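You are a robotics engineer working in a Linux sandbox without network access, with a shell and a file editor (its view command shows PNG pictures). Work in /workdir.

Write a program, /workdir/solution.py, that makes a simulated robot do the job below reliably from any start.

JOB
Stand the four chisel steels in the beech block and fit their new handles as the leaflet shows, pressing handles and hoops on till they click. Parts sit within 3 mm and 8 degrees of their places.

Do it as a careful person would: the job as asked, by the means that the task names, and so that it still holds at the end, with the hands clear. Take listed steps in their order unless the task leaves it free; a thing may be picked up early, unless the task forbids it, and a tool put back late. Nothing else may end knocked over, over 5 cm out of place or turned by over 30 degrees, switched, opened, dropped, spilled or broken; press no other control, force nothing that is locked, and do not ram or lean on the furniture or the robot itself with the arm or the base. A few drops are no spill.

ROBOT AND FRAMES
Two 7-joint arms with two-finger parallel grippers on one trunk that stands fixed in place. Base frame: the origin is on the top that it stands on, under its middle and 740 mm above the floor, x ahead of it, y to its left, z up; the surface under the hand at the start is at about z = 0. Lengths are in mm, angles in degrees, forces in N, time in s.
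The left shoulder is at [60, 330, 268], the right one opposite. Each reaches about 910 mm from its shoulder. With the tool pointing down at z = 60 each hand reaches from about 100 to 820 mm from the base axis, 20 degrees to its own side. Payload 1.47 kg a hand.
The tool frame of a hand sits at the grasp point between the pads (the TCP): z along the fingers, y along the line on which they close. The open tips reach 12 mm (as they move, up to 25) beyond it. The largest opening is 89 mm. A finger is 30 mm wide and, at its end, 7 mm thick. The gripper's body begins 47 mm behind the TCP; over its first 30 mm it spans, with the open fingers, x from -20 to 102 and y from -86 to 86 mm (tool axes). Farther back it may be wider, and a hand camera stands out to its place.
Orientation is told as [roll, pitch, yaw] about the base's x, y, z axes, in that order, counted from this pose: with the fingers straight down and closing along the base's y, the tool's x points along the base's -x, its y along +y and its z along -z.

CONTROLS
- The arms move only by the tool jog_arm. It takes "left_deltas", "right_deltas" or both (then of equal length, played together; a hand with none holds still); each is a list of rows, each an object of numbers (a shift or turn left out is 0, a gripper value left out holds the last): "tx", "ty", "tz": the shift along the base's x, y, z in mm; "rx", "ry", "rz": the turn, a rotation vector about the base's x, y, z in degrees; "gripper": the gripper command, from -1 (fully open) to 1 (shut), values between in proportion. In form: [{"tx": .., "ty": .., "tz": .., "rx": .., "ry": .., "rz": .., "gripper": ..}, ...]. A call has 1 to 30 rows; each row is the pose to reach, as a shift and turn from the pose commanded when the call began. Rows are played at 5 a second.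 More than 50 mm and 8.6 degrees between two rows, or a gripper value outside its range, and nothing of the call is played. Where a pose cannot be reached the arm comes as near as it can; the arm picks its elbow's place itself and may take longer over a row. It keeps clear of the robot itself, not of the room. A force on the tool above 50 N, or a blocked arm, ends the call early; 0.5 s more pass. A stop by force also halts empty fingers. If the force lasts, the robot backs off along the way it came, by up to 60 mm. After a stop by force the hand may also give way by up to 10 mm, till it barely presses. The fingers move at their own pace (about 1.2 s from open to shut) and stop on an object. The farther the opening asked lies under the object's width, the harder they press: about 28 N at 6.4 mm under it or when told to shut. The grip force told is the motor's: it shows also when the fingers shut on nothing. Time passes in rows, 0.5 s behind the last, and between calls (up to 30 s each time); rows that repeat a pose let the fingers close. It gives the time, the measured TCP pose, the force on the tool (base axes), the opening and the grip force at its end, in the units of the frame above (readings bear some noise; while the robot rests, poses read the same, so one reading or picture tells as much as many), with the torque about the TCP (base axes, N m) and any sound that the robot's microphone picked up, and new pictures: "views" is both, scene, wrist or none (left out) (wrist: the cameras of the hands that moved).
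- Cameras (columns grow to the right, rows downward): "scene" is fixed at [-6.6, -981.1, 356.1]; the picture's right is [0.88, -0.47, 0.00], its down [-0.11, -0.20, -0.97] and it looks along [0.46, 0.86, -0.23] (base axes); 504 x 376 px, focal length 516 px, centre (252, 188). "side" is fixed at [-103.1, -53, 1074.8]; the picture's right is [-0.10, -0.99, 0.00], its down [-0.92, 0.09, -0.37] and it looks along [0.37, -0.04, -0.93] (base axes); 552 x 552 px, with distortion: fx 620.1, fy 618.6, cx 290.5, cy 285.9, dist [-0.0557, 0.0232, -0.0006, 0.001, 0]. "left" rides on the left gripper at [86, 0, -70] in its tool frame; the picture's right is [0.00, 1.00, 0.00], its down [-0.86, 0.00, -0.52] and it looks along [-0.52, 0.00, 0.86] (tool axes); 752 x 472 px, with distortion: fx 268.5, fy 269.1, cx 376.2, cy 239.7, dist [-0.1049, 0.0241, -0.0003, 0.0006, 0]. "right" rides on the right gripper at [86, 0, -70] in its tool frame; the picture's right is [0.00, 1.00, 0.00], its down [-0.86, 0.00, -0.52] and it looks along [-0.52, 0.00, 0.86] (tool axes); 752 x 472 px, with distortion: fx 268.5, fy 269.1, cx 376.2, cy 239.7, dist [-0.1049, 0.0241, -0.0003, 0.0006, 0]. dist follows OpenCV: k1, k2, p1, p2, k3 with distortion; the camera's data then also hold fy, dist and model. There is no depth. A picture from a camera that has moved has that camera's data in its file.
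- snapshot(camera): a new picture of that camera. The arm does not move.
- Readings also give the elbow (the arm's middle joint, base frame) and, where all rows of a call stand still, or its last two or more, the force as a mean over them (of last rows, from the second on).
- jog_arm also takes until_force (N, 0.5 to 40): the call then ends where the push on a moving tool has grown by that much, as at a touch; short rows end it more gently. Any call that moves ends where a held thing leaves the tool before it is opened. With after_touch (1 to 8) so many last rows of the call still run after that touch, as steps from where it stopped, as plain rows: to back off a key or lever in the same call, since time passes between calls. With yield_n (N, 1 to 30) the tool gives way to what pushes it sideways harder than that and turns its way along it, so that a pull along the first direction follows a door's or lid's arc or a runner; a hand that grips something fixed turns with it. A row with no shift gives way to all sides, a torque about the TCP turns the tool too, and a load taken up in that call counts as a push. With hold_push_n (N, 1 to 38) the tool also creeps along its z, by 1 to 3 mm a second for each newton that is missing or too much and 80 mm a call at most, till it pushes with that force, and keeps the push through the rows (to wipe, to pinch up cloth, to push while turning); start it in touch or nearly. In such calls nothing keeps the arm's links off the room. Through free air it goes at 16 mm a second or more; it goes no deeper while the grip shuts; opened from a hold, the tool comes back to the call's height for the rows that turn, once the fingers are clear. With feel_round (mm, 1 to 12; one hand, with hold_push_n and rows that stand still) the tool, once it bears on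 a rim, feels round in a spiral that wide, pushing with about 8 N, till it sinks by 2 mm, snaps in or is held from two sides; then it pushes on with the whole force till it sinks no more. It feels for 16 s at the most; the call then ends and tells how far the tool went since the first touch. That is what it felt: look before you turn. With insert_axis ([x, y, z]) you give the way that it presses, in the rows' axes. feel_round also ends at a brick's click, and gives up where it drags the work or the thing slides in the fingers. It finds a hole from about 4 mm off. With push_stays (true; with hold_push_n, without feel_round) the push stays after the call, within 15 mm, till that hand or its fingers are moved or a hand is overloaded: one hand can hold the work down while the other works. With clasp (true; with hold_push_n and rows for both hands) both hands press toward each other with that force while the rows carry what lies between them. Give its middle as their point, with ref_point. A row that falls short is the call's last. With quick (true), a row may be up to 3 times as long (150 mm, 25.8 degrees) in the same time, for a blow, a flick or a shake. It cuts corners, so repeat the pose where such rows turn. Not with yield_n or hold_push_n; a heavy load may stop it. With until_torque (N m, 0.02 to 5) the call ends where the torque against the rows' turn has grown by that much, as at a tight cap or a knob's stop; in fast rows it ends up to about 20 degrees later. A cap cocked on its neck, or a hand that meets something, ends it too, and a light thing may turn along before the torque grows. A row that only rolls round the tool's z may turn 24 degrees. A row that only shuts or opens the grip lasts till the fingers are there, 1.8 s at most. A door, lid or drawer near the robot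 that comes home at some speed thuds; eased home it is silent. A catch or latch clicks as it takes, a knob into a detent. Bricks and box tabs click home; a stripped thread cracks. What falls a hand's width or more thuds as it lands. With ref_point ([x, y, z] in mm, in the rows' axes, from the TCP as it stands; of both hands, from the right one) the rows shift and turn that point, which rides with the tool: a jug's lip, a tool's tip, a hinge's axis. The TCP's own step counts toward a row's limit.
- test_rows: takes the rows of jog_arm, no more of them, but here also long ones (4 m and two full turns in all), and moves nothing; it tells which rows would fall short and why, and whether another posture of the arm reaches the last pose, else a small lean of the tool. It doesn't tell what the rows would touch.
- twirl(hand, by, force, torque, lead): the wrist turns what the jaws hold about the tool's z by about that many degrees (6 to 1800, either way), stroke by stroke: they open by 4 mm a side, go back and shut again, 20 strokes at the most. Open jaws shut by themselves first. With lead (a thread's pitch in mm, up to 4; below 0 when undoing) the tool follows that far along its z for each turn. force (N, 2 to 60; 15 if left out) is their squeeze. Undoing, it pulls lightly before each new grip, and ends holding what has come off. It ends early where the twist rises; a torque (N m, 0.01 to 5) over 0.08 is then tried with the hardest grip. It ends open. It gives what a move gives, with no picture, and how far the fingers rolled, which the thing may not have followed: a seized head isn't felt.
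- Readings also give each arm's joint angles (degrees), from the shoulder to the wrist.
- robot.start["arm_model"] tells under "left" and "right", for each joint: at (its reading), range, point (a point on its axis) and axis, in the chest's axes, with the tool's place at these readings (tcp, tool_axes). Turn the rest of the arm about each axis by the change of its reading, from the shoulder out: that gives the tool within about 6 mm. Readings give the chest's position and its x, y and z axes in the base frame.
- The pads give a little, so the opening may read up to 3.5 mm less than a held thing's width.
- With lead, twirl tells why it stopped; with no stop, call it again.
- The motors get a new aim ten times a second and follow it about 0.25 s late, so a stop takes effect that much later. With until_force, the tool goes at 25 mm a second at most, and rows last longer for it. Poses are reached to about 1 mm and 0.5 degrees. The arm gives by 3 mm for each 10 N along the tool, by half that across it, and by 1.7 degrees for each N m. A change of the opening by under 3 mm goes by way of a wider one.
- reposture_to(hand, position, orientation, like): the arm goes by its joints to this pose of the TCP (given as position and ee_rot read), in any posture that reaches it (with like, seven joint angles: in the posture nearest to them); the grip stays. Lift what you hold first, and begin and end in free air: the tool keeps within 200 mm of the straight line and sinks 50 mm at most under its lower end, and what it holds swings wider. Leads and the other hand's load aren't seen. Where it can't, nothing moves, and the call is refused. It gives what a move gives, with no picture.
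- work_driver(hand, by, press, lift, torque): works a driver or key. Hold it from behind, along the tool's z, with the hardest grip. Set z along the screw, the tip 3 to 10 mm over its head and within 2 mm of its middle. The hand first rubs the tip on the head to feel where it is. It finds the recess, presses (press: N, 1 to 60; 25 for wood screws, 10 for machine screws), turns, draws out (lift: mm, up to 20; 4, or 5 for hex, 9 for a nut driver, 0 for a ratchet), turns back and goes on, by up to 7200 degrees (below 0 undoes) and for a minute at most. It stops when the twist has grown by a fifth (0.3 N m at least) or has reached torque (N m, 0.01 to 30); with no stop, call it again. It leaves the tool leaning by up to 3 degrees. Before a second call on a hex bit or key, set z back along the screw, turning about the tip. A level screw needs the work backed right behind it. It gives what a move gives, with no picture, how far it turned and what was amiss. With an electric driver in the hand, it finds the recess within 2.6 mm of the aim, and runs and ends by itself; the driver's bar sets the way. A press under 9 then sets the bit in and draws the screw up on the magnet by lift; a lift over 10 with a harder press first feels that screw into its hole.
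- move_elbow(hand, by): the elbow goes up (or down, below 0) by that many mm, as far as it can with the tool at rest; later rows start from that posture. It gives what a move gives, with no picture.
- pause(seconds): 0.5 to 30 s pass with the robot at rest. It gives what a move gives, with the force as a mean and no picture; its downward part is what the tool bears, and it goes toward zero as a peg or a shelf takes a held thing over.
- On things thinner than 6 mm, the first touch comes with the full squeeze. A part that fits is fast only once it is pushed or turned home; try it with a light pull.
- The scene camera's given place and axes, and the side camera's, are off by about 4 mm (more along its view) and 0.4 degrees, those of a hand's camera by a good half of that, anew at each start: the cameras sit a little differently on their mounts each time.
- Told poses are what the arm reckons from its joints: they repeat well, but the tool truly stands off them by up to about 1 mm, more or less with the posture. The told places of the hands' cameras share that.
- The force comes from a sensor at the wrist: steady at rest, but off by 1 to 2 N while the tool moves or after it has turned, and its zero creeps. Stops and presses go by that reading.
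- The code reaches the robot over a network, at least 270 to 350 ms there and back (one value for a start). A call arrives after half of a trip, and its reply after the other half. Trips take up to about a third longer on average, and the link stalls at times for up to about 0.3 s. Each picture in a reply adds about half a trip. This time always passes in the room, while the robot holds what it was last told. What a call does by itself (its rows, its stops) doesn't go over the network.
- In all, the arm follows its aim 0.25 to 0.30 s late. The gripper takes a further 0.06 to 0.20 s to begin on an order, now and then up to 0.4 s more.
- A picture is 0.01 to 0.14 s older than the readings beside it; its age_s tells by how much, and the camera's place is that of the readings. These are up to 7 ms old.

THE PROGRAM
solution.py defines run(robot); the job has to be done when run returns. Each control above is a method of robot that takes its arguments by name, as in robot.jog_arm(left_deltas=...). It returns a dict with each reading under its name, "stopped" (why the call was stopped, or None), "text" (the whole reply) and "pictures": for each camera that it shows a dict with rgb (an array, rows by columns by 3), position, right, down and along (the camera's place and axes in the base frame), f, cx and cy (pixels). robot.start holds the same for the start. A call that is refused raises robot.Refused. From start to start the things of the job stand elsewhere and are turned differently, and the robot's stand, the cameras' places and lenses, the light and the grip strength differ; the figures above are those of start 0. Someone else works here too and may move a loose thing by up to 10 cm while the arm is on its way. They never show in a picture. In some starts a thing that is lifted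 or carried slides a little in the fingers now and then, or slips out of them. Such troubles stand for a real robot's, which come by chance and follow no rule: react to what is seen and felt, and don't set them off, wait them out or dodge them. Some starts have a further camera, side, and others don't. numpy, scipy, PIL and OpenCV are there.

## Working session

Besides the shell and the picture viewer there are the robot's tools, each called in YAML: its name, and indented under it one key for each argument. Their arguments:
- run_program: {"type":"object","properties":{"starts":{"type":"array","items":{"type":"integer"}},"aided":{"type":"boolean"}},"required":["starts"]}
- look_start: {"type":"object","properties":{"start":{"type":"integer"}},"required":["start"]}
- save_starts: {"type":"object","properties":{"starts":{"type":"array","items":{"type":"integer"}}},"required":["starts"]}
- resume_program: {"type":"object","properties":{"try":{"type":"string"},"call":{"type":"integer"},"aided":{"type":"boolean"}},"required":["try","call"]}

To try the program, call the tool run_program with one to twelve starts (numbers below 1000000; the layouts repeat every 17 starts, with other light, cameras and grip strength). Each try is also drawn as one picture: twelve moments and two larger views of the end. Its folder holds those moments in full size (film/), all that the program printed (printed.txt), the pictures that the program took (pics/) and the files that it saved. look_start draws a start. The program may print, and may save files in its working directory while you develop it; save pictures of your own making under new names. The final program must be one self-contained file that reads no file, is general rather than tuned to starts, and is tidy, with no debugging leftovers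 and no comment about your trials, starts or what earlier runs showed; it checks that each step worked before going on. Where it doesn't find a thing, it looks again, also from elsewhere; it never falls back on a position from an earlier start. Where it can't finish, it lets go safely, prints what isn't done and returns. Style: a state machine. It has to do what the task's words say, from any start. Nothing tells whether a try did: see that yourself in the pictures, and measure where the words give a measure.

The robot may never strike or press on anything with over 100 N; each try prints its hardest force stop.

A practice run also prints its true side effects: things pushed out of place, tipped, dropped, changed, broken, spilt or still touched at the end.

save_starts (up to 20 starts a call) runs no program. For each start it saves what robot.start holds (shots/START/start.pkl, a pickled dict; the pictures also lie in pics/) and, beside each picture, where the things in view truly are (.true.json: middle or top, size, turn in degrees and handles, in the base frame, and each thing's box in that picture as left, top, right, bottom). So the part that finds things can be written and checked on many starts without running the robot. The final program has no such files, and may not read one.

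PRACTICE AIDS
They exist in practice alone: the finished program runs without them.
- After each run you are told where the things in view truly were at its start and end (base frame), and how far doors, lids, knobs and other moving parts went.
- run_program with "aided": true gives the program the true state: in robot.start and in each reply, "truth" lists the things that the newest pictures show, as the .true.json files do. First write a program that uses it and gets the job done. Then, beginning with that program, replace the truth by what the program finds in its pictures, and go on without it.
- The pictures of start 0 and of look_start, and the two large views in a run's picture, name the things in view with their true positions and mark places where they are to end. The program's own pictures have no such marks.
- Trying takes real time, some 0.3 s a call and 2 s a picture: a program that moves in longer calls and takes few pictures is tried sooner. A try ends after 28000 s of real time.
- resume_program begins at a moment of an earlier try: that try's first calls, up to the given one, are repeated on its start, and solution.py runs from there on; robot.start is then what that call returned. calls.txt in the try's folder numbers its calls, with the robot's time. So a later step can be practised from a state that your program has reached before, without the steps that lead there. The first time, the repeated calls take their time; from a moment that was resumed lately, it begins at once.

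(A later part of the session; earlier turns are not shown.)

```bash
cd /workdir; cat src/a_head.py src/b_shapes.py src/c_dims.py
```

```text
"""Stand four chisel steels in the beech block and fit their ferrules, handles and hoops.

Things are found by matching edge models to the pictures of the two wrist cameras.
Grasps and paths are planned over a height map of the bench, and a state machine
(class Job) moves one part at a time.  Lengths are in mm, angles in degrees.
"""
import collections
import contextlib
import functools
import itertools

import cv2
import numpy as np
from scipy.spatial.transform import Rotation

# ---------------------------------------------------------------- poses

UP = np.array([0.0, 0.0, 1.0])
POINTING_DOWN = np.diag([-1.0, 1.0, -1.0, 1.0])


def shift(x=0.0, y=0.0, z=0.0):
    """Translations as 4x4 poses; the arguments may be arrays."""
    offset = np.stack(np.broadcast_arrays(x, y, z), -1)
    poses = np.tile(np.eye(4), offset.shape[:-1] + (1, 1))
    poses[..., :3, 3] = offset
    return poses


def turn(x=0.0, y=0.0, z=0.0):
    """Turns by a rotation vector as 4x4 poses; the arguments may be arrays."""
    vector = np.stack(np.broadcast_arrays(x, y, z), -1)
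    poses = np.tile(np.eye(4), vector.shape[:-1] + (1, 1))
    matrices = Rotation.from_rotvec(vector.reshape(-1, 3), degrees=True).as_matrix()
    poses[..., :3, :3] = matrices.reshape(vector.shape[:-1] + (3, 3))
    return poses


def raised(poses, height):
    return shift(z=height) @ poses


def rotation_vector(poses):
    matrices = poses[..., :3, :3]
    vectors = Rotation.from_matrix(matrices.reshape(-1, 3, 3)).as_rotvec(degrees=True)
    return vectors.reshape(matrices.shape[:-1])


def inverse(poses):
    return np.linalg.inv(poses)


def rotated(poses, vectors):
    return vectors @ np.swapaxes(poses[..., :3, :3], -1, -2)


def placed(poses, points):
    return rotated(poses, points) + poses[..., None, :3, 3]


def origin(poses):
    return poses[..., :3, 3]


def length(vectors):
    return np.sqrt(np.einsum("...i,...i", vectors, vectors))


def heading(vectors):
    return np.degrees(np.arctan2(vectors[..., 1], vectors[..., 0]))


def lean(poses):
    """Angle between a pose's z axis and the vertical."""
    return np.degrees(np.arccos(np.clip(poses[..., 2, 2], -1, 1)))


def aligned(pose, target):
    """A pose brought onto a target's place and axis by the least turn."""
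    axis = np.cross(pose[:3, 2], target[:3, 2])
    swing = turn(*np.degrees(np.arcsin(length(axis))) * axis / max(length(axis), 1e-9))
    return shift(*origin(target)) @ swing @ shift(*-origin(pose)) @ pose


def wrapped(angle):
    return (angle + 180) % 360 - 180


def grid(*axes):
    """All combinations of the given values, one a row."""
    return np.array(list(itertools.product(*axes)), float)


def spaced(low, high, step):
    return np.linspace(low, high, int(np.ceil(abs(high - low) / step)) + 1)


def box_points(xs, ys, zs, step):
    """Points on the faces of a box."""
    points = grid(*(spaced(*span, step) for span in (xs, ys, zs)))
    on_face = (points == points.min(0)) | (points == points.max(0))
    return points[on_face.any(1)]


# ---------------------------------------------------------------- shapes

class Turned:
    """Edges of a body of revolution about z: its rims and its outline.

    profile: (radius, height) corners, running up the outside and down the inside.
    rims: {index of a corner: how plainly its rim shows}.
    """

    def __init__(self, profile, rims, step):
        self.profile = np.array(profile, float)
        rows = []
        for index, weight in rims.items():
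            radius, height = self.profile[index]
            count = 2 * max(4, round(np.pi * radius / step))
            rows += [(radius, height, 0, 2 * np.pi * (k + 0.5) / count, 0,
                      weight * 2 * np.pi * radius / count) for k in range(count)]
        for (r0, h0), (r1, h1) in zip(self.profile, self.profile[1:]):
            if h1 - h0 > 1.5:
                count = max(1, round((h1 - h0) / step))
                rows += [(r0 + (r1 - r0) * t, h0 + (h1 - h0) * t, (r1 - r0) / (h1 - h0), 0, side,
                          (h1 - h0) / count)
                         for t in (np.arange(count) + 0.5) / count for side in (-1, 1)]
        self.radius, self.height, self.slope, self.angle, self.side, self.weight = np.array(rows).T
        self.shows = self._visibility()

    def _locate(self, off_axis, above):
        cosine = (self.radius + self.slope * above) / np.maximum(off_axis, 1e-6)
        angle = np.where(self.side == 0, self.angle, self.side * np.arccos(np.clip(cosine, -1, 1)))
        return angle, (self.side == 0) | (np.abs(cosine) < 0.95)

    def _visibility(self):
        """Whether the body hides each sample, for lines of sight 0, 3, .. 180 degrees off z."""
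        size = self.profile.max() + 15
        solid = np.zeros((int(10 * size) + 40,) * 2, np.uint8)
        cv2.fillPoly(solid, [np.round(10 * self.profile + 20).astype(np.int32)], 1)
        solid[:, :20] = solid[:, 20:21]
        solid = cv2.erode(solid, np.ones((5, 5), np.uint8))
        reach = np.geomspace(0.5, size, 90)[:, None]
        table = []
        for polar in np.radians(np.arange(0, 181, 3)):
            angle, _ = self._locate(1e4 * np.sin(polar), 1e4 * np.cos(polar))
            radius = np.hypot(self.radius * np.cos(angle) + reach * np.sin(polar),
                              self.radius * np.sin(angle))
            cells = 10 * np.array([self.height + reach * np.cos(polar), radius]) + 20
            table.append(~solid[tuple(np.clip(cells, 0, len(solid) - 1).astype(int))].any(0))
        return np.array(table)

    def edges(self, eyes):
        off_axis, above = length(eyes[:, :2])[:, None], eyes[:, 2:] - self.height
        angle, exists = self._locate(off_axis, above)
        polar = np.degrees(np.arctan2(np.abs(off_axis - self.radius * np.cos(angle)), above))
        shows = exists & self.shows[np.round(polar / 3).astype(int), np.arange(len(self.radius))]
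        angle = angle + np.radians(heading(eyes))[:, None]
        cos, sin, one = np.cos(angle), np.sin(angle), np.ones_like(angle)
        points = np.stack([self.radius * cos, self.radius * sin, self.height * one], -1)
        along = np.where(self.side[:, None] == 0, np.stack([-sin, cos, 0 * one], -1),
                         np.stack([self.slope * cos, self.slope * sin, one], -1))
        return points, along * (self.weight * shows)[..., None]

    def surface(self):
        rings = []
        for low, high in zip(self.profile, np.roll(self.profile, -1, 0)):
            for t in spaced(0, 1, 2 / max(length(high - low), 2))[:-1]:
                radius, height = low + t * (high - low)
                angle = np.linspace(0, 2 * np.pi, 4 * int(radius) + 4, endpoint=False)
                rings.append(np.c_[radius * np.cos(angle), radius * np.sin(angle), 0 * angle + height])
        return np.vstack(rings)


class Faceted:
    """Edges of a convex solid given by two matching polygons, its lower and its upper face.

    creases: how plainly an edge between two visible faces shows.
    """

    def __init__(self, lower, upper, step, creases=1.0):
        self.lower, self.upper = np.array(lower, float), np.array(upper, float)
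        self.creases = creases
        centre = (self.lower + self.upper).mean(0) / 2

        def outward(a, b, c):
            normal = np.cross(b - a, c - a)
            return normal * np.sign(normal @ (a - centre))

        count = len(self.lower)
        sides = [outward(self.lower[k], self.lower[(k + 1) % count], self.upper[k]) for k in range(count)]
        lines = [(self.lower[k], self.upper[k], sides[k - 1], sides[k]) for k in range(count)]
        for face in (self.lower, self.upper):
            lines += [(face[k], face[(k + 1) % count], outward(*face[:3]), sides[k]) for k in range(count)]
        rows = []
        for a, b, first, second in lines:
            count = round(length(b - a) / step)
            rows += [(a + (b - a) * (k + 0.5) / count, (b - a) / count, first, second) for k in range(count)]
        self.points, self.along, self.first, self.second = np.swapaxes(rows, 0, 1)

    def edges(self, eyes):
        sight = eyes[:, None] - self.points
        facing = sum(((sight * normal).sum(-1) > 0).astype(int) for normal in (self.first, self.second))
        weight = np.array([0.0, 1.0, self.creases])[facing]
        return np.broadcast_to(self.points, sight.shape), self.along * weight[..., None]

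    def surface(self):
        points = []
        for face in (self.lower, self.upper):
            middle = face.mean(0)
            for a, b in zip(face, np.roll(face, -1, 0)):
                rim = a + np.outer(spaced(0, 1, 1.4 / length(b - a)), b - a)
                steps = spaced(0, 1, 1.4 / length(np.cross(middle - a, b - a)) * length(b - a))
                points.append((rim + steps[:, None, None] * (middle - rim)).reshape(-1, 3))
        return np.vstack(points)


def box(xs, ys, zs, step):
    corners = [(xs[0], ys[0]), (xs[1], ys[0]), (xs[1], ys[1]), (xs[0], ys[1])]
    return Faceted(*([(x, y, z) for x, y in corners] for z in zs), step)


class Shape:
    """A rigid thing made of pieces, each lifted along z by some amount."""

    def __init__(self, *pieces):
        self.pieces = [piece if isinstance(piece, tuple) else (piece, 0.0) for piece in pieces]
        self.centre = self.edges(np.full((1, 3), 500.0))[0].mean(1)

    def edges(self, eyes):
        """Edge points and their weighted directions, seen from eyes given in the shape's frame."""
        parts = [piece.edges(eyes - lift * UP) for piece, lift in self.pieces]
        points = [part[0] + lift * UP for part, (_, lift) in zip(parts, self.pieces)]
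        return np.concatenate(points, 1), np.concatenate([part[1] for part in parts], 1)

    def surface(self):
        return np.vstack([piece.surface() + lift * UP for piece, lift in self.pieces])


BOARD_TOP, BLOCK_TOP, SLOT_FOOT, RACK_TOP, RACK_FOOT = 12.0, 70.0, 28.0, 54.0, 16.0
BLADE_WIDTHS = (10, 16, 22, 30)
SLOT_Y = (117, 39, -39, -117)
RACK_SLOTS = ((135, 235), (55, 315), (135, 315), (55, 235))


def slot(y, width):
    return box((-3, 3), (y - width / 2 - 0.6, y + width / 2 + 0.6), (BLOCK_TOP - 1.1, BLOCK_TOP - 1), 3)


BLOCK = Shape(box((-32, 32), (-148, 148), (18, BLOCK_TOP), 8), box((-47.5, 47.5), (-157.5, 157.5), (12, 18), 12),
              *map(slot, SLOT_Y, BLADE_WIDTHS))
BOARD = Shape(box((-120, 180), (-390, 390), (0, BOARD_TOP), 14),
              box((41, 69), (205, 345), (BOARD_TOP, RACK_TOP), 8),
              box((121, 149), (205, 345), (BOARD_TOP, RACK_TOP), 8))

HANDLE_BODY = Turned([(0, 0), (9.4, 0), (9.4, 14.4), (11.9, 14.4), (13.9, 23.5), (12.7, 32), (14.4, 46),
                      (15.3, 57), (15.8, 68), (15.3, 85), (13.6, 100), (11.2, 100), (11.2, 112),
                      (9.8, 114.5), (0, 114.5)], {1: 1, 3: 0.5, 10: 1, 11: 1, 13: 1}, 4)
HOOP_BODY = Turned([(12.8, 0), (13.8, 0), (13.8, 10), (12.7, 12.6), (11.5, 12.6), (11.5, 1.5)],
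                   {0: 1, 1: 1, 3: 1, 4: 1}, 3.5)
FERRULE_BODY = Turned([(3.9, 0), (11.5, 0), (11.5, 16), (10, 16), (10, 1.5), (3.9, 1.5)],
                      {1: 1, 2: 1, 3: 1, 4: 0.4, 5: 1}, 3)
SHANK = Turned([(0, 104), (4.5, 104), (9.4, 108.7), (9.4, 112), (3.3, 112), (3.3, 141.5), (1.3, 144),
                (0, 144)], {2: 0.7, 3: 1, 5: 0.5, 6: 2}, 3)


def blade(width):
    side = np.array([(2.5, 4.5, 104), (2.5, width / 2, 91), (2.5, width / 2, 8), (0.3, width / 2, 0)])
    face = np.vstack([side, side[::-1] * (1, -1, 1)])
    return Faceted(face * (-1, 1, 1), face, 4, creases=0.3)


def circle(radius, height):
    return placed(turn(z=np.arange(0, 360, 15)), np.array([[radius, 0, height]]))[:, 0]


FERRULE_MARKS = [(circle(10.7, 16), circle(8.5, 16), (0, 0, 1)), (circle(5.4, 0), circle(2.4, 0), (0, 0, -1))]


class Kind:
    """A sort of part: its shape, how it rests, where it is held and where it belongs.

    lying: its lean when it lies on a level surface.
    warmth: the range in which the log of its red over its blue lies.
    holds: (from height, to height, width, whether round) of the stretches that the pads may bear on.
    seat: the height of its foot over the steel's foot when it is fitted.
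    entry: how far above its seat it first meets what it goes on or in.
    marks: what tells which way round it is, if its outline doesn't: points on either side of an edge,
        and the way that the face with that edge looks.
    """

    def __init__(self, name, shape, lying, warmth, holds, seat, entry, size=None, clicks=False, marks=()):
        self.name, self.shape, self.lying, self.warmth = name, shape, lying, warmth
        self.holds, self.seat, self.entry, self.size, self.clicks = holds, seat, entry, size, clicks
        self.marks, self.is_steel = marks, size is not None
        self.points = shape.surface()
        self.height = self.points[:, 2].max()
        self.radius = length(self.points[:, :2]).max()
        self.is_ring = self.height < 20
        if self.is_ring:
            self.level, self.leaning = self.attitudes([0, 40, lying]), self.attitudes([20, 65])
        else:
            self.level = self.attitudes([lying - 7, lying, lying + 7] + [0] * (not self.is_steel))
            self.leaning = self.attitudes(lying + np.r_[-78:-13:8, 14:79:8])

    def has_warmth(self, warmth):
        return (self.warmth[0] < warmth) & (warmth < self.warmth[1])

    def attitudes(self, tilts):
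        """Poses with the middle over the origin and the lowest point at height 0, and points along their undersides."""
        poses, undersides = [], []
        for tilt in tilts:
            pose = turn(y=tilt) @ shift(z=-self.height / 2)
            pose = raised(pose, -placed(pose, self.points)[:, 2].min())
            points = placed(pose, self.points) * (1, 0, 1)
            stations = np.linspace(points[:, 0].min(), points[:, 0].max(), 12)[:, None]
            lowest = (points[:, 2] * np.sin(np.radians(tilt or 90)) + 3 * np.abs(points[:, 0] - stations)).argmin(1)
            spins = turn(z=np.arange(0, 360, 30 if self.is_ring else 7.5) if tilt else [0])
            poses.append(spins @ pose)
            undersides.append(placed(spins, points[lowest]))
        return np.concatenate(poses), np.concatenate(undersides)


STEELS = [Kind(f"{width} mm steel", Shape(blade(width), SHANK), 86, (-9, 0.3),
               [(115, 141, 6.6, True), (55, 90, width, False)], 0, BLOCK_TOP - SLOT_FOOT, size)
          for size, width in enumerate(BLADE_WIDTHS)]
FERRULE = Kind("ferrule", Shape(FERRULE_BODY), 90, (0.2, 9), [(0, 16, 23, True)], 112, 32, marks=FERRULE_MARKS)
HANDLE = Kind("handle", Shape(HANDLE_BODY), 88, (0.03, 9), [(60, 80, 31.6, True)], 114, 30, clicks=True)
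HOOP = Kind("hoop", Shape(HOOP_BODY), 90, (-9, 0.2), [(0, 10, 27.6, True)], 214, 14.5, clicks=True)


def build(size):
    """The kinds of part that make up one chisel, in the leaflet's order."""
    return [STEELS[size], FERRULE, HANDLE, HOOP]


class Part:
    """One loose or fitted part, with its pose as last seen and how well it was seen."""

    def __init__(self, kind, pose, score=0.0):
        self.kind, self.pose, self.score = kind, pose, score
        self.size = kind.size
        self.colour, self.refusals = np.zeros(3), [0] * 4
        self.fitted, self.failures, self.parkings, self.conviction = False, 0, 0, 0.0

    @property
    def middle(self):
        return placed(self.pose, self.kind.height / 2 * UP[None])[0]

    @property
    def points(self):
        return placed(self.pose, self.kind.points)

    @property
    def upright(self):
        return lean(self.pose) < 8

    def meets(self, other):
        """Whether the two would take up the same room."""
        if length(self.middle - other.middle) > (self.kind.height + other.kind.height) / 2 + 15:
            return False
        local = placed(inverse(other.pose), self.points[::5])
        inside = (length(local[:, :2]) < other.kind.radius - 2) & (local[:, 2] > 0) & (local[:, 2] < other.kind.height)
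        return inside.mean() > 0.12 or length(self.middle - other.middle) < 12

    def doubt(self, size):
        """Note that it would not click onto a chisel: it may be upside down, or belong on another."""
        self.conviction -= 0.08
        self.refusals[size] += 1

    def turned_over(self):
        half = self.kind.height / 2
        return self.pose @ shift(z=half) @ turn(y=180) @ shift(z=-half)

    def open_ends(self):
        """The ways in which those of its ends look that can be seen from above."""
        return [normal for normal in (self.pose[:3, 2], -self.pose[:3, 2]) if normal[2] > -0.3]

    def merit(self, views, hidden):
        """How well some pictures bear out that it is this way round."""
        total = 0.0 if self.kind.marks else self.score
        for view, (here, there, normal) in itertools.product(views, self.kind.marks):
            pairs = placed(self.pose, np.array([here, there]))
            sight = view.eye - pairs[0].mean(0)
            facing = rotated(self.pose, np.array(normal)) @ sight / length(sight)
            shown = view.sees(pairs[0]) & ~hidden(pairs[0], view.eye)
            if facing > 0.3 and shown.mean() > 0.5:
                levels = LOG_LEVELS[sample(view.rgb, view.project(pairs[:, shown]))]
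                contrast = np.median(np.abs(levels[0] - levels[1]).mean(1))
                total += facing * (140 / length(sight)) ** 2 * (min(contrast, 0.4) - 0.07)
        return total

    def read_colour(self, views, hidden):
        """Note its median log colour in the pictures that show it."""
        points = self.points[::7]
        levels = [LOG_LEVELS[sample(view.rgb, view.project(points))][view.sees(points) & ~hidden(points, view.eye)]
                  for view in views]
        self.colour = np.median(np.vstack(levels + [np.zeros(3)]), axis=0)
```

```bash
cd /workdir; cat src/d_view.py
```

```text
# ---------------------------------------------------------------- pictures

LOG_LEVELS = np.log(np.arange(256) + 25).astype(np.float32)
PLAIN_EDGE = 0.05
VIVID = np.float32(2.5 * np.eye(3) - 0.5)  # makes a change of hue count more than one of brightness
EDGE_BIAS = 0.7  # by how many pixels a whole outline may seem too wide or too narrow


def fingertip(width):
    """How far the fingertips reach beyond the TCP at this opening."""
    return np.sqrt(55 ** 2 - (width / 2 - 9) ** 2) - 29.5


def finger_boxes(width):
    """Boxes (x, y, z spans) round the pad, the knuckle and the link of the finger on the +y side."""
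    half, tip = width / 2, fingertip(width)
    return [((-15, 15), (half, half + 8), (tip - 14, tip)),
            ((-15, 15), (half, half + 12), (tip - 42, tip - 14)),
            ((-16, 16), (half, half + 20), (tip - 52, tip - 42)),
            ((-18, 18), (half, half + 33), (tip - 70, tip - 52)),
            ((-19, 19), (half, max(half + 42, 56)), (-77, min(tip - 62, -42)))]


def sample(image, spots):
    """Bilinear lookup at any array of pixel positions."""
    flat = np.ascontiguousarray(spots, np.float32).reshape(-1, 2)
    padded = np.zeros((len(flat) // 256 + 1, 256, 2), np.float32)
    padded.reshape(-1, 2)[:len(flat)] = flat
    values = cv2.remap(image, padded, None, cv2.INTER_LINEAR)
    return values.reshape((-1,) + image.shape[2:])[:len(flat)].reshape(spots.shape[:-1] + image.shape[2:])


def doubled(normals):
    """Directions as unit vectors at twice their angle, so that opposite ones agree."""
    across, down = normals[..., 0], normals[..., 1]
    return np.stack([across ** 2 - down ** 2, 2 * across * down], -1)


def balanced(normals, weights):
    """Weights that keep an outline's commonest direction from outvoting the others."""
    directions, total = doubled(normals), weights.sum(-1, keepdims=True) + 1e-9
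    common = (weights[..., None] * directions).sum(-2) / total
    weights = weights * (1 - 0.9 * (directions * common[..., None, :]).sum(-1))
    return weights * total / (weights.sum(-1, keepdims=True) + 1e-9)


class View:
    """A wrist picture, with the camera's pose and a mask of what the gripper leaves free."""

    def __init__(self, picture, arm):
        self.rgb, self.arm, self.tool = np.asarray(picture["rgb"], np.uint8), arm, arm.tool
        left, _, right = np.linalg.svd(np.array([picture[key] for key in ("right", "down", "along")]).T)
        self.told = shift(*picture["position"])
        self.told[:3, :3] = left @ right
        self.focal = np.array([picture["f"], picture.get("fy", picture["f"])])
        self.centre = np.array([picture["cx"], picture["cy"]])
        self.distortion = np.array(picture.get("dist", np.zeros(5)))
        self.width = arm.width
        self.mask_gripper()
        self.unexplained = np.ones(self.free.shape, np.uint8)

    @property
    def camera(self):
        return self.told @ self.arm.mount

    @property
    def eye(self):
        return origin(self.camera)

    def project(self, points):
        camera = self.camera
        x, y, depth = camera[:3, :3].T @ points.reshape(-1, 3).T - (origin(camera) @ camera[:3, :3])[:, None]
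        depth = np.maximum(depth, np.sqrt(x * x + y * y) / 2.3 + 1e-6)
        x, y = x / depth, y / depth
        k1, k2, p1, p2, k3 = self.distortion
        r2 = x * x + y * y
        scale = 1 + r2 * (k1 + r2 * (k2 + r2 * k3))
        bent = (x * scale + 2 * p1 * x * y + p2 * (r2 + 2 * x * x),
                y * scale + 2 * p2 * x * y + p1 * (r2 + 2 * y * y))
        pixels = np.array(bent) * self.focal[:, None] + self.centre[:, None]
        return pixels.T.reshape(points.shape[:-1] + (2,))

    def scale(self, point):
        """Pixels to the millimetre at a point."""
        return self.focal[0] / max(length(point - self.eye), 80)

    def sees(self, points):
        return sample(self.free, self.project(points)) > 200

    def mask_gripper(self):
        self.free = np.zeros(self.rgb.shape[:2], np.uint8)
        self.free[3:-3, 3:-3] = 255
        boxes = finger_boxes(self.width) + [((-38, 40), (0, 55), (-62, -50))]
        for spans, side in itertools.product(boxes, (1, -1)):
            self.mask(placed(self.tool, grid(*spans) * (1, side, 1)))

    def mask(self, points):
        """Leave out what lies behind a convex thing."""
        outline = cv2.convexHull(np.round(self.project(points)).astype(np.int32))
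        cv2.fillConvexPoly(self.free, outline, 0)
        cv2.polylines(self.free, [outline], True, 0, 4)

    def edge_field(self, blur):
        """Edge direction (as a doubled angle) times edge strength (0 to 1), spread by some pixels."""
        image = cv2.GaussianBlur(cv2.transform(LOG_LEVELS[self.rgb], VIVID), (0, 0), 0.8)
        du = cv2.Scharr(image, cv2.CV_32F, 1, 0, scale=1 / 32)
        dv = cv2.Scharr(image, cv2.CV_32F, 0, 1, scale=1 / 32)
        tensor = np.dstack([(du * du - dv * dv).mean(2), 2 * (du * dv).mean(2)])
        tensor /= (du * du + dv * dv).mean(2)[..., None] + (0.5 * PLAIN_EDGE) ** 2
        return cv2.GaussianBlur(tensor * ((self.free > 0) & (self.unexplained > 0))[..., None], (0, 0), blur)

    def explain(self, shape, pose, hidden):
        """Keep the edges of a known thing from counting toward any other."""
        points, pixels, normals, weights = (item[0] for item in self.outline(shape, pose[None]))
        half = normals[:, ::-1] * (1, -1) * weights[:, None] / 2
        strokes = np.stack([pixels - half, pixels + half], 1)[(weights > 0) & ~hidden(points, self.eye)]
        cv2.polylines(self.unexplained, list(np.round(strokes).astype(np.int32)), False, 0, 3)

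    def outline(self, shape, poses):
        """Edge points of a shape at several poses: places, pixels, pixel normals, pixel lengths."""
        points, along = shape.edges(placed(inverse(poses), self.eye[None])[:, 0])
        shown = length(along).any(0)
        points, along = placed(poses, points[:, shown]), rotated(poses, along[:, shown])
        pixels = self.project(points)
        along = (self.project(points + 0.1 * along) - pixels) * 10
        weights = length(along)
        normals = along[..., ::-1] * (1, -1) / np.maximum(weights, 1e-9)[..., None]
        return points, pixels, normals, weights * (sample(self.free, pixels) > 200)

    def find_edges(self, pixels, normals, reach):
        """Mean offset along each normal to the edges within reach, and how plain they are."""
        offsets = np.arange(-reach - 2, reach + 2.1, 0.5)
        across = np.array([-1.5, 0, 1.5])[:, None, None, None] * (normals[:, None, ::-1] * (1, -1))
        spots = pixels[:, None] + offsets[:, None] * normals[:, None] + across
        levels = sample(self.rgb, spots).astype(np.float32)
        mean = levels.mean(0)
        slope = (mean[:, 3:] + mean[:, 2:-1] - mean[:, 1:-2] - mean[:, :-3]) / 2
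        skew = (levels[2] - levels[0])[:, 1:-2] / 6 + (levels[2] - levels[0])[:, 2:-1] / 6
        contrast = length(slope @ VIVID) / length(mean[:, 1:-2] + 25)
        plain = contrast ** 2 / (contrast ** 2 + (0.6 * PLAIN_EDGE) ** 2)
        plain *= (length(slope) ** 2 / (length(slope) ** 2 + length(skew) ** 2 + 1e-6)) ** 4
        light = mean ** 2
        steepness = length(light[:, 3:] + light[:, 2:-1] - light[:, 1:-2] - light[:, :-3])
        before, here, after = steepness[:, :-2], steepness[:, 1:-1], steepness[:, 2:]
        peak = (here >= before) & (here > after)
        offsets = offsets[2:-3] + 0.25 + 0.25 * (before - after) / np.minimum(before + after - 2 * here, -1e-6)
        offsets, plain = np.where(peak, offsets, 0), peak * plain[:, 1:-1]
        merit = plain * np.exp(-2 * (offsets / reach) ** 2) + 1e-9
        share = merit / merit.sum(1, keepdims=True)
        return (share * offsets).sum(1), (share * plain).sum(1)

    def measure(self, shape, pose, reach, hidden=None):
        """Compare a shape with the picture.

        Gives the edge points, how their offsets answer to a shift, the offsets, how far these
        can be trusted, how plain the edges are, and the pixel length that each point stands for.
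        """
        points, pixels, normals, weights = (item[0] for item in self.outline(shape, pose[None]))
        keep = weights > 0.2
        if hidden and keep.any():
            keep[keep] = ~hidden(points[keep], self.eye)
        if not keep.any():
            return [np.zeros((0, 3))] * 2 + [np.zeros(0)] * 4
        points, pixels, normals, weights = points[keep], pixels[keep], normals[keep], weights[keep]
        moved = self.project(points[:, None] + 0.1 * np.eye(3)) - pixels[:, None]
        answer = 10 * (moved * normals[:, None]).sum(-1)
        offsets, plain = self.find_edges(pixels, normals, reach)
        unexplained = sample(self.unexplained, pixels + offsets[:, None] * normals)
        plain, weights = plain * unexplained, balanced(normals, weights) * (0.4 + 0.6 * unexplained)
        trust = plain * np.minimum(weights / 4, 2) / (1 + (offsets / (0.4 * reach)) ** 2) ** 2
        return points, answer, offsets, trust, plain, weights


def motion_rows(frame, points, answer):
    """How edge offsets answer to a shift (mm) and a turn (degrees) given in a frame."""
    axes = frame[:3, :3]
    return np.c_[answer @ axes, np.radians(np.cross(points - origin(frame), answer)) @ axes]


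def nudged(frame, motion):
    return frame @ shift(*motion[:3]) @ turn(*motion[3:]) @ inverse(frame)


def refine(shape, pose, views, frame, spread, hidden=None, reach=6.0):
    """Fit a shape to the pictures' edges; gives its pose and a score from 0 to 1.

    spread: how far it may shift along and turn about the axes of frame (standard deviations).
    reach: how far from its outline edges are looked for at first.
    """
    motion, stiffness, fitted = np.zeros(7), np.diag(np.r_[spread, EDGE_BIAS] ** -2.0), pose
    middle = placed(pose, shape.centre)[0]
    for reach in np.geomspace(reach, 1, 12):
        found = [view.measure(shape, fitted, max(2, round(reach * view.scale(middle))), hidden) for view in views]
        points, answer, offsets, trust, plain, weights = (np.concatenate(item) for item in zip(*found))
        outward = np.sign(((points - points.sum(0) / max(len(points), 1)) * answer).sum(1))
        rows = np.c_[motion_rows(frame @ shift(*motion[:3]), points, answer), outward]
        weighted = rows.T * trust
        motion += np.linalg.solve(weighted @ rows + stiffness, weighted @ offsets - stiffness @ motion)
        fitted, motion[6] = nudged(frame, motion[:6]) @ pose, 0
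    return fitted, (weights * plain * np.exp(-(offsets / 1.3) ** 2)).sum() / (weights.sum() + 30)


def best_fit(shape, starts, views, frame, spread, hidden=None, reach=6.0):
    """The best of the fits that begin at several poses."""
    return max((refine(shape, start, views, frame, spread, hidden, reach) for start in starts), key=lambda fit: fit[1])


def match(view, field, shape, poses, offsets, axes=np.eye(3)[:2]):
    """How well a shape fits a picture's edge field at some poses, each moved by offsets along two axes."""
    points, pixels, normals, weights = view.outline(shape, poses)
    slopes = [view.project(points + axis) - pixels for axis in axes]
    terms = np.stack([pixels] + slopes, 1).reshape(len(poses), 3, -1).astype(np.float32)
    wanted = doubled(normals) * balanced(normals, weights)[..., None]
    wanted = np.float32(wanted / (weights.sum(1)[:, None, None] + 20)).reshape(len(poses), -1, 1)
    if not terms.size:
        return np.zeros((len(poses), len(offsets)))
    moves = np.float32(np.c_[np.ones(len(offsets)), offsets])
    return np.array([cv2.remap(field, (moves @ term).reshape(len(offsets), -1, 2), None, cv2.INTER_NEAREST)
                     .reshape(len(offsets), -1) @ direction for term, direction in zip(terms, wanted)])[..., 0]


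def oddness(slips):
    """How uncommon it is that a part has shifted and turned so much between the pads."""
    amounts = np.concatenate([origin(slips), rotation_vector(slips)], -1)
    return np.log1p((amounts / [1.2, 9, 1.5, 9, 2.5, 6]) ** 2 / 2).sum(-1)


def find_held(kind, view, expected, pivot):
    """The likeliest pose of a part that may have slid, swung or rolled between the pads, and its score.

    pivot: a frame between the pads, with z along the part as expected and y along the line on which they close.
    """
    swings, rolls = (range(-45, 46), range(-2, 3)) if kind.is_steel else (range(-25, 26), [0])
    steps = grid(range(-4, 3), swings, rolls)
    slips = shift(z=3 * steps[:, 0]) @ turn(y=2 * steps[:, 1]) @ turn(z=8 * steps[:, 2])
    poses = pivot @ slips @ inverse(pivot) @ expected
    offsets, axes, field = grid(range(-4, 5), (-1, 0, 1)), pivot[:3, [0, 2]].T, view.edge_field(1.5)
    scores = np.vstack([match(view, field, kind.shape, some, offsets, axes) for some in np.array_split(poses, 16)])
    scores -= 0.02 * (oddness(slips)[:, None] + oddness(shift(offsets[:, 0], 0, offsets[:, 1])))
    chosen = []
    for index in np.argsort(-scores.max(1)):
        if len(chosen) < 8 and (np.abs(steps[chosen] - steps[index]).max(1) > 1).all():
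            chosen.append(index)
    starts = [expected, *shift(*(offsets[scores[chosen].argmax(1)] @ axes).T) @ poses[chosen]]
    spread = [1.2, 0.8, 0.6, 1, 1.5, 4 if kind.is_steel else 0.1]
    return max((refine(kind.shape, start, [view], pivot, spread, reach=3) for start in starts),
               key=lambda fit: fit[1] - 0.04 * oddness(inverse(pivot) @ fit[0] @ inverse(expected) @ pivot))


def calibrate(views, shapes, poses, hidden, reach):
    """Fit level things and the cameras' seats to many pictures at once; gives the things' poses."""
    arms = list(dict.fromkeys(view.arm for view in views))
    spread = np.r_[np.tile([30, 30, 0.3, 0.03, 0.03, 5], len(shapes)), np.tile([3, 3, 3, 0.4, 0.4, 0.4], len(arms))]
    motion = np.concatenate([np.zeros(6 * len(shapes))]
                            + [np.r_[origin(arm.mount), rotation_vector(arm.mount)] for arm in arms])
    stiffness, fitted = np.diag(spread ** -2.0), list(poses)
    for reach in np.repeat(np.arange(reach, 1, -1), 2):
        normal, pull = stiffness.copy(), -stiffness @ motion
        for view, (index, shape) in itertools.product(views, enumerate(shapes)):
            points, answer, offsets, trust, _, _ = view.measure(shape, fitted[index], reach, hidden)
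            rows = np.zeros((len(points), len(shapes) + len(arms), 6))
            rows[:, index] = motion_rows(fitted[index], points, answer)
            rows[:, len(shapes) + arms.index(view.arm)] = -motion_rows(view.camera, points, answer)
            rows = rows.reshape(len(points), len(spread))
            weighted = rows.T * trust
            normal += weighted @ rows
            pull += weighted @ offsets
        motion += np.linalg.solve(normal, pull)
        changes = [shift(*step[:3]) @ turn(*step[3:]) for step in motion.reshape(-1, 6)]
        fitted = [pose @ change for pose, change in zip(poses, changes)]
        for arm, change in zip(arms, changes[len(shapes):]):
            arm.mount = change
    for view in views:
        view.mask_gripper()
    return fitted
```

```bash
cd /workdir; cat src/e_arm.py src/g_mover.py
```

```text
# ---------------------------------------------------------------- arms

class Setback(Exception):
    """A step did not go as planned."""


class OutOfReach(Setback):
    """An arm can't go where it was meant to."""


# Balls round the hand (centre in the tool's frame, radius), with the room that the robot keeps from itself.
HAND_BALLS = np.array([(0, 0, -247, 62), (0, 0, -185, 76), (0, 0, -125, 64), (0, 0, -85, 61), (75, 0, -80, 36),
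                       (0, 35, -55, 37), (0, -35, -55, 37), (0, 20, -5, 30), (0, -20, -5, 30)], float)


def distance_to_rod(points, foot, head):
    share = np.clip((points - foot) @ (head - foot) / length(head - foot) ** 2, 0, 1)
    return length(points - foot - share[..., None] * (head - foot))


def ball(radius):
    """Points on the lower half of a sphere."""
    rings = [rotated(turn(z=spaced(0, 360, 45)[:-1]) @ turn(y=polar), UP) for polar in (90, 135)]
    return radius * np.vstack(rings + [-UP])


@functools.cache
def hand_points(width):
    """Points (tool frame) on the pads, on the knuckles and on the body of the hand."""
    boxes = finger_boxes(width)
    pads = np.vstack([box_points(*spans, 5) for spans in boxes[:2]])
    knuckles = np.vstack([box_points(*spans, 11) for spans in boxes[2:]])
    body = np.vstack([box_points((-21, 38), (-58, 58), (-77, -47), 15),
                      box_points((-38, 40), (-55, 55), (-150, -77), 16),
                      box_points((38, 104), (-24, 24), (-105, -55), 14),
                      box_points((38, 80), (-15, 15), (-150, -105), 16)])
    return np.vstack([pads, pads * (1, -1, 1)]), np.vstack([knuckles, knuckles * (1, -1, 1)]), body


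class Arm:
    """One arm: its latest readings, its kinematics and how its camera truly sits."""

    def __init__(self, name, start):
        self.name, self.side = name, 1 if name == "left" else -1
        model = start["arm_model"][name]
        chest = shift(*start["chest position"])
        chest[:3, :3] = np.transpose(start["chest axes"])
        self.pivots = placed(chest, np.array(model["point"]))
        self.axes = rotated(chest, np.array(model["axis"]))
        self.axes /= length(self.axes)[:, None]
        self.twists = np.zeros((7, 4, 4))
        self.twists[:, :3, :3] = np.cross(np.eye(3), self.axes[:, None])
        self.twists[:, :3, 3] = np.cross(self.pivots, self.axes)
        self.modelled_at = np.array(model["at"])
        self.limits = np.array(model["range"]).T + [[3], [-3]]
        self.limits[0, 3:6], self.limits[1, 4] = (42, -100, 10), 100  # keeps the elbow and the wrist from flipping
        self.shoulder = self.pivots[0]
        self.mount = np.eye(4)
        self.load = np.zeros((0, 3))
        self.shunned = []
        self.read(start)
        self.modelled_tool = self.tool
        self.column = (self.shoulder * (1, 1, 0), self.shoulder, 60)
        self.obstacles = [self.column]
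        self.parked = self.tools_at(np.array([[62.0 * self.side, 500, 400, 0, 0, 110 * self.side]]))[0]
        self.parked_joints = self.postures(self.parked[None])[0][0]

    def parked_rods(self):
        """Its column and its upper arm when it is parked, each as foot, head and radius."""
        _, (pivots,), (axes,) = self.forward(self.parked_joints[None])
        return [self.column] + [(self.shoulder + aside * axes[1], pivots[2], 62) for aside in (-72, 72)]

    def read(self, reply):
        self.tool = shift(*reply[self.name + "_position"])
        self.tool[:3, :3] = Rotation.from_euler("xyz", reply[self.name + "_ee_rot"], degrees=True).as_matrix()
        self.tool = self.tool @ POINTING_DOWN
        self.joints = np.array(reply[self.name + "_joint angles"])
        self.width = reply[self.name + "_gripper_width"]

    @property
    def is_twisted(self):
        """Whether the wrist has flipped over into a posture that the planner doesn't reckon with."""
        return self.joints[5] < 0 or abs(self.joints[4]) > 125

    def forward(self, joints):
        """Tool poses, joint pivots and joint axes for rows of joint angles."""
        angles = np.radians(joints - self.modelled_at)[..., None, None]
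        links = np.eye(4) + np.sin(angles) * self.twists + (1 - np.cos(angles)) * (self.twists @ self.twists)
        for k in range(1, 7):
            links[:, k] = links[:, k - 1] @ links[:, k]
        pivots = placed(links, self.pivots[:, None])[:, :, 0]
        return links[:, 6] @ self.modelled_tool, pivots, rotated(links, self.axes[:, None])[:, :, 0]

    def polar(self, tools, last_joint=0.0):
        """Bearing and distance from the shoulder, height, lean (2) and spin of tool poses."""
        offset = origin(tools) - self.shoulder
        bearing = heading(offset)
        local = turn(z=-bearing) @ tools @ POINTING_DOWN
        swing = np.cross(UP, local[..., :3, 2])
        swing *= (lean(local) / np.maximum(length(swing), 1e-9))[..., None]
        spin = heading((turn(-swing[..., 0], -swing[..., 1]) @ local)[..., :3, 0])
        natural = self.side * (last_joint + 180)
        return np.stack([bearing, length(offset[..., :2]), origin(tools)[..., 2],
                         swing[..., 0], swing[..., 1], natural + wrapped(spin - natural)], -1)

    def tools_at(self, polar):
        bearing, distance, height, swing_x, swing_y, spin = polar.T
        return (shift(*self.shoulder[:2]) @ turn(z=bearing) @ shift(distance, 0, height)
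                @ turn(swing_x, swing_y) @ turn(z=spin) @ POINTING_DOWN)

    def postures(self, tools, last_joint=0.0):
        """Joint angles for tool poses, and their strain: 0 when easy, infinite when out of reach."""
        polar = self.polar(tools, last_joint)
        joints = np.tile([0.0, -20, 0, 120, 0, 70, 0], (len(tools), 1))
        joints[:, 0], joints[:, 6] = -self.side * polar[:, 0], self.side * polar[:, 5] - 180
        mobility = np.array([1, 1, 0.3, 1, 1, 1, 1])
        free = np.ones(joints.shape)
        for _ in range(22):
            reached, pivots, axes = self.forward(joints)
            error = np.c_[(origin(tools) - origin(reached)) / 300,
                          np.radians(rotation_vector(tools @ inverse(reached)))]
            jacobian = np.concatenate([np.cross(axes, origin(reached)[:, None] - pivots) / 300, axes], 2)
            weighted = jacobian * (mobility * free)[..., None]
            pull = np.linalg.solve(np.swapaxes(jacobian, 1, 2) @ weighted + 2e-3 * np.eye(6), error[..., None])
            step = np.degrees(weighted @ pull)[..., 0]
            wanted = joints + step / np.maximum(1, np.abs(step).max(1, keepdims=True) / 25)
            joints = np.clip(wanted, *self.limits)
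            free = np.where(wanted == joints, 1, 0.01)
        margin = np.minimum(joints - self.limits[0], self.limits[1] - joints)
        strain = (np.maximum(0, 1 - margin / 22) ** 2).sum(1) * 3 + (joints[:, 2] / 70) ** 2
        room = self.room(tools, pivots[:, 5], axes[:, 5])
        strain += 9 * np.maximum(0, 1 - room / 28) ** 2
        return joints, np.where((length(error) < 0.01) & (room > 0), strain, np.inf)

    def room(self, tools, wrists, wrist_axes):
        """How far the hand and the wrist keep from the arm's own column and from the other, parked arm."""
        centres = np.concatenate([placed(tools, HAND_BALLS[:, :3]),
                                  wrists[:, None] + wrist_axes[:, None] * [[-30], [30]]], 1)
        radii = np.r_[HAND_BALLS[:, 3], 58, 58]
        return np.min([distance_to_rod(centres, foot, head) - radii - radius
                       for foot, head, radius in self.obstacles], axis=(0, 2))

    def reluctance(self, tools):
        """A cost for tool poses that are like some which have led to trouble."""
        cost = np.zeros(len(tools))
        for pose in self.shunned:
            near = length((origin(tools) - origin(pose))[:, :2]) < 45
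            cost += 14 * near * np.maximum(0, 1 - length(rotation_vector(tools @ inverse(pose))) / 50)
        return cost

    def link_points(self, joints):
        """Points under the forearm and the wrist."""
        tools, pivots, axes = self.forward(joints)
        elbow, wrist, back = pivots[:, 3], pivots[:, 5], -tools[:, :3, 2]
        centres = [elbow + t * (wrist - elbow) for t in (0.25, 0.45, 0.65, 0.85)]
        centres += [wrist + 30 * axes[:, 5], wrist - 30 * axes[:, 5]]
        centres += [origin(tools) + distance * back for distance in (185, 247)]
        return (np.stack(centres, 1)[:, :, None] + ball(52)).reshape(len(joints), -1, 3)



# ---------------------------------------------------------------- moving

CARRYING_HEIGHT, TRAVEL_HEIGHT, TRAVEL_MARGIN = 150, 205, 18


def upper_hull(heights):
    """The lowest concave curve that passes over evenly spaced heights."""
    heights = heights.copy()
    for first in range(len(heights) - 2):
        slope = ((heights[first + 1:] - heights[first]) / np.arange(1, len(heights) - first)).max()
        heights[first + 1] = heights[first] + slope
    return heights


def between(first, second, step=45.0, angle=8.0):
    """Poses along the straight way from one pose (left out) to another."""
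    offset, vector = origin(second) - origin(first), rotation_vector(second @ inverse(first))
    count = max(1, int(np.ceil(max(length(offset) / step, length(vector) / angle))))
    share = np.arange(1, count + 1)[:, None] / count
    return shift(*(share * offset + origin(first)).T) @ turn(*(share * vector).T) @ shift(*-origin(first)) @ first


class Mover:
    """Drives the robot and keeps the arms' readings up to date."""

    def __init__(self, robot):
        self.robot = robot
        self.arms = [Arm(name, robot.start) for name in ("left", "right")]
        for arm, other in itertools.permutations(self.arms):
            arm.obstacles += other.parked_rods()
        self.clicks = 0

    def call(self, control, **arguments):
        try:
            reply = getattr(self.robot, control)(**arguments)
        except self.robot.Refused as refusal:
            raise Setback(f"{control} was refused: {refusal}") from refusal
        for arm in self.arms:
            arm.read(reply)
        self.clicks += "snap" in reply["text"]
        return reply

    @staticmethod
    def rows(start, poses, opening=None):
        turns = rotation_vector(poses @ inverse(start))
        for before, vector in zip(turns, turns[1:]):
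            if length(vector - before) > 180:
                vector *= 1 - 360 / length(vector)
        steps = np.c_[origin(poses) - origin(start), turns]
        grip = {} if opening is None else {"gripper": float(np.clip(1 - opening / 44.5, -1, 1))}
        return [dict(zip(("tx", "ty", "tz", "rx", "ry", "rz"), step), **grip) for step in steps.tolist()]

    def jog(self, arm, poses, opening=None, **options):
        """One call along a few poses; gives the reply, also where it ended early."""
        return self.call("jog_arm", **{arm.name + "_deltas": self.rows(arm.tool, poses, opening)}, **options)

    def rehearse(self, arm, poses):
        """Make sure, without moving, that an arm can follow some poses; else the last one is shunned."""
        some = poses[np.unique(np.linspace(len(poses) - 1, 0, 30).astype(int))]
        try:
            verdict = self.robot.test_rows(**{arm.name + "_deltas": self.rows(arm.tool, some)})["text"]
        except self.robot.Refused as refusal:
            verdict = f"it would fall short: {refusal}"
        if "fall short" in verdict:
            arm.shunned.append(poses[-1])
            raise OutOfReach(f"the {arm.name} arm can't get there")

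    def follow(self, arm, poses, opening=None, look=False):
        """Go through free air along any number of poses; with look, gives a view from the last."""
        poses = np.concatenate([poses, poses[[-1, -1]]])
        for first in range(0, len(poses), 30):
            batch = poses[first:first + 30]
            reply = self.jog(arm, batch, opening, views="wrist" if look and first + 30 >= len(poses) else "none")
            if reply["stopped"]:
                raise Setback(f"the {arm.name} arm was stopped: {reply['stopped']}")
            miss = inverse(batch[-1]) @ arm.tool
            if "out of reach" in reply["text"] and (length(origin(miss)) > 4 or length(rotation_vector(miss)) > 2):
                arm.shunned.append(poses[-1])
                raise OutOfReach(f"the {arm.name} arm fell short of its goal")
        return View(reply["pictures"][arm.name], arm) if look else None

    def slide(self, arm, goal, opening=None, look=False, step=30.0):
        return self.follow(arm, between(arm.tool, goal, step), opening, look)

    def grip(self, arm, opening):
        reply = self.jog(arm, np.array([arm.tool] * 3), opening, views="none")
        if reply["stopped"]:
            raise Setback(f"the {arm.name} fingers were stopped: {reply['stopped']}")

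    def press(self, arm, goal, force):
        """Go slowly to a pose, or until the push has grown by a force; gives the way that is left."""
        poses = between(arm.tool, goal, max(2.5, length(origin(goal) - origin(arm.tool)) / 27))
        self.jog(arm, np.concatenate([poses, poses[-1:]]), until_force=force, views="none")
        return length(origin(goal) - origin(arm.tool))

    def route(self, arm, goal, relief):
        """Poses that lead up, over what is in the way (even if the load should swing down), and down to the goal."""
        start, end = arm.polar(arm.tool[None], arm.joints[6])[0], arm.polar(goal[None])[0]
        share = np.linspace(0, 1, 41)
        hand = np.vstack([points[::3] for points in hand_points(89)] + [arm.load[::9]])
        dangling = -length(arm.load).max(initial=0) * UP
        far = length(origin(goal) - origin(arm.tool)) > 150
        lowest = far * (CARRYING_HEIGHT if len(arm.load) else TRAVEL_HEIGHT)
        for bulge in (0, 40, -40, 90, -90, 160):
            polar = start + share[:, None] * (end - start)
            polar[:, 1] += bulge * np.sin(np.pi * share)
            tools = arm.tools_at(polar)
            points = np.concatenate([placed(tools, hand), origin(tools)[:, None] + dangling], 1)
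            needed = polar[:, 2] + relief.overlap(points, TRAVEL_MARGIN) + 14
            polar[:, 2] = upper_hull(np.maximum(polar[:, 2], np.maximum(needed, lowest)))
            tools = arm.tools_at(polar)
            joints, strain = arm.postures(tools[4:-4:2], arm.joints[6] * (1 - share[4:-4:2]))
            if np.isfinite(strain).all() and (relief.overlap(arm.link_points(joints), 12) < -9).all():
                steps = np.maximum(length(np.diff(origin(tools), axis=0)) / 44,
                                   length(rotation_vector(tools[1:] @ inverse(tools[:-1]))) / 7.5)
                spent = np.r_[0, np.cumsum(steps + 1e-6)]
                stops = spaced(0, spent[-1], 1)[1:]
                across = arm.tools_at(np.stack([np.interp(stops, spent, column) for column in polar.T], 1))
                up = [between(arm.tool, tools[0]), tools[:1]] if polar[0, 2] > start[2] + 1 else []
                down = [tools[-1:], between(tools[-1], goal, 30)] if polar[-1, 2] > end[2] + 1 else []
                return np.concatenate(up + [across] + down)
        arm.shunned.append(goal)
        raise OutOfReach(f"no way found for the {arm.name} arm")

    def travel(self, arm, goal, relief, opening=None, look=False):
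        """Bring one arm to a pose, with the other one out of the way."""
        for other in self.arms:
            if other is not arm or arm.is_twisted:
                self.park(other, relief)
        way = self.route(arm, goal, relief)
        self.rehearse(arm, way)
        view = self.follow(arm, way, opening, look)
        if arm.is_twisted:
            arm.shunned.append(goal)
            raise OutOfReach(f"the {arm.name} wrist has flipped over")
        self.lift_elbow(arm)
        return view

    def lift_elbow(self, arm):
        """Bring a sagging elbow up to where the planner reckons with it."""
        planned, strain = arm.postures(arm.tool[None], arm.joints[6])
        elbows = arm.forward(np.array([planned[0], arm.joints]))[1][:, 3, 2]
        if np.isfinite(strain[0]) and elbows[0] - elbows[1] > 12:
            self.call("move_elbow", hand=arm.name, by=float(elbows[0] - elbows[1]))

    def park(self, arm, relief):
        """Bring an arm to its side, in the posture that leaves the other one most room."""
        way = origin(arm.parked) - origin(arm.tool)
        if arm.is_twisted:
            self.jog(arm, between(arm.tool, raised(arm.tool, max(way[2], 0) + 40)), views="none")
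        elif length(way) > 20:
            self.follow(arm, self.route(arm, arm.parked, relief))
        else:
            return
        angles = Rotation.from_matrix((arm.parked @ POINTING_DOWN)[:3, :3]).as_euler("xyz", degrees=True)
        self.call("reposture_to", hand=arm.name, position=origin(arm.parked).tolist(),
                  orientation=angles.tolist(), like=arm.parked_joints.tolist())
```

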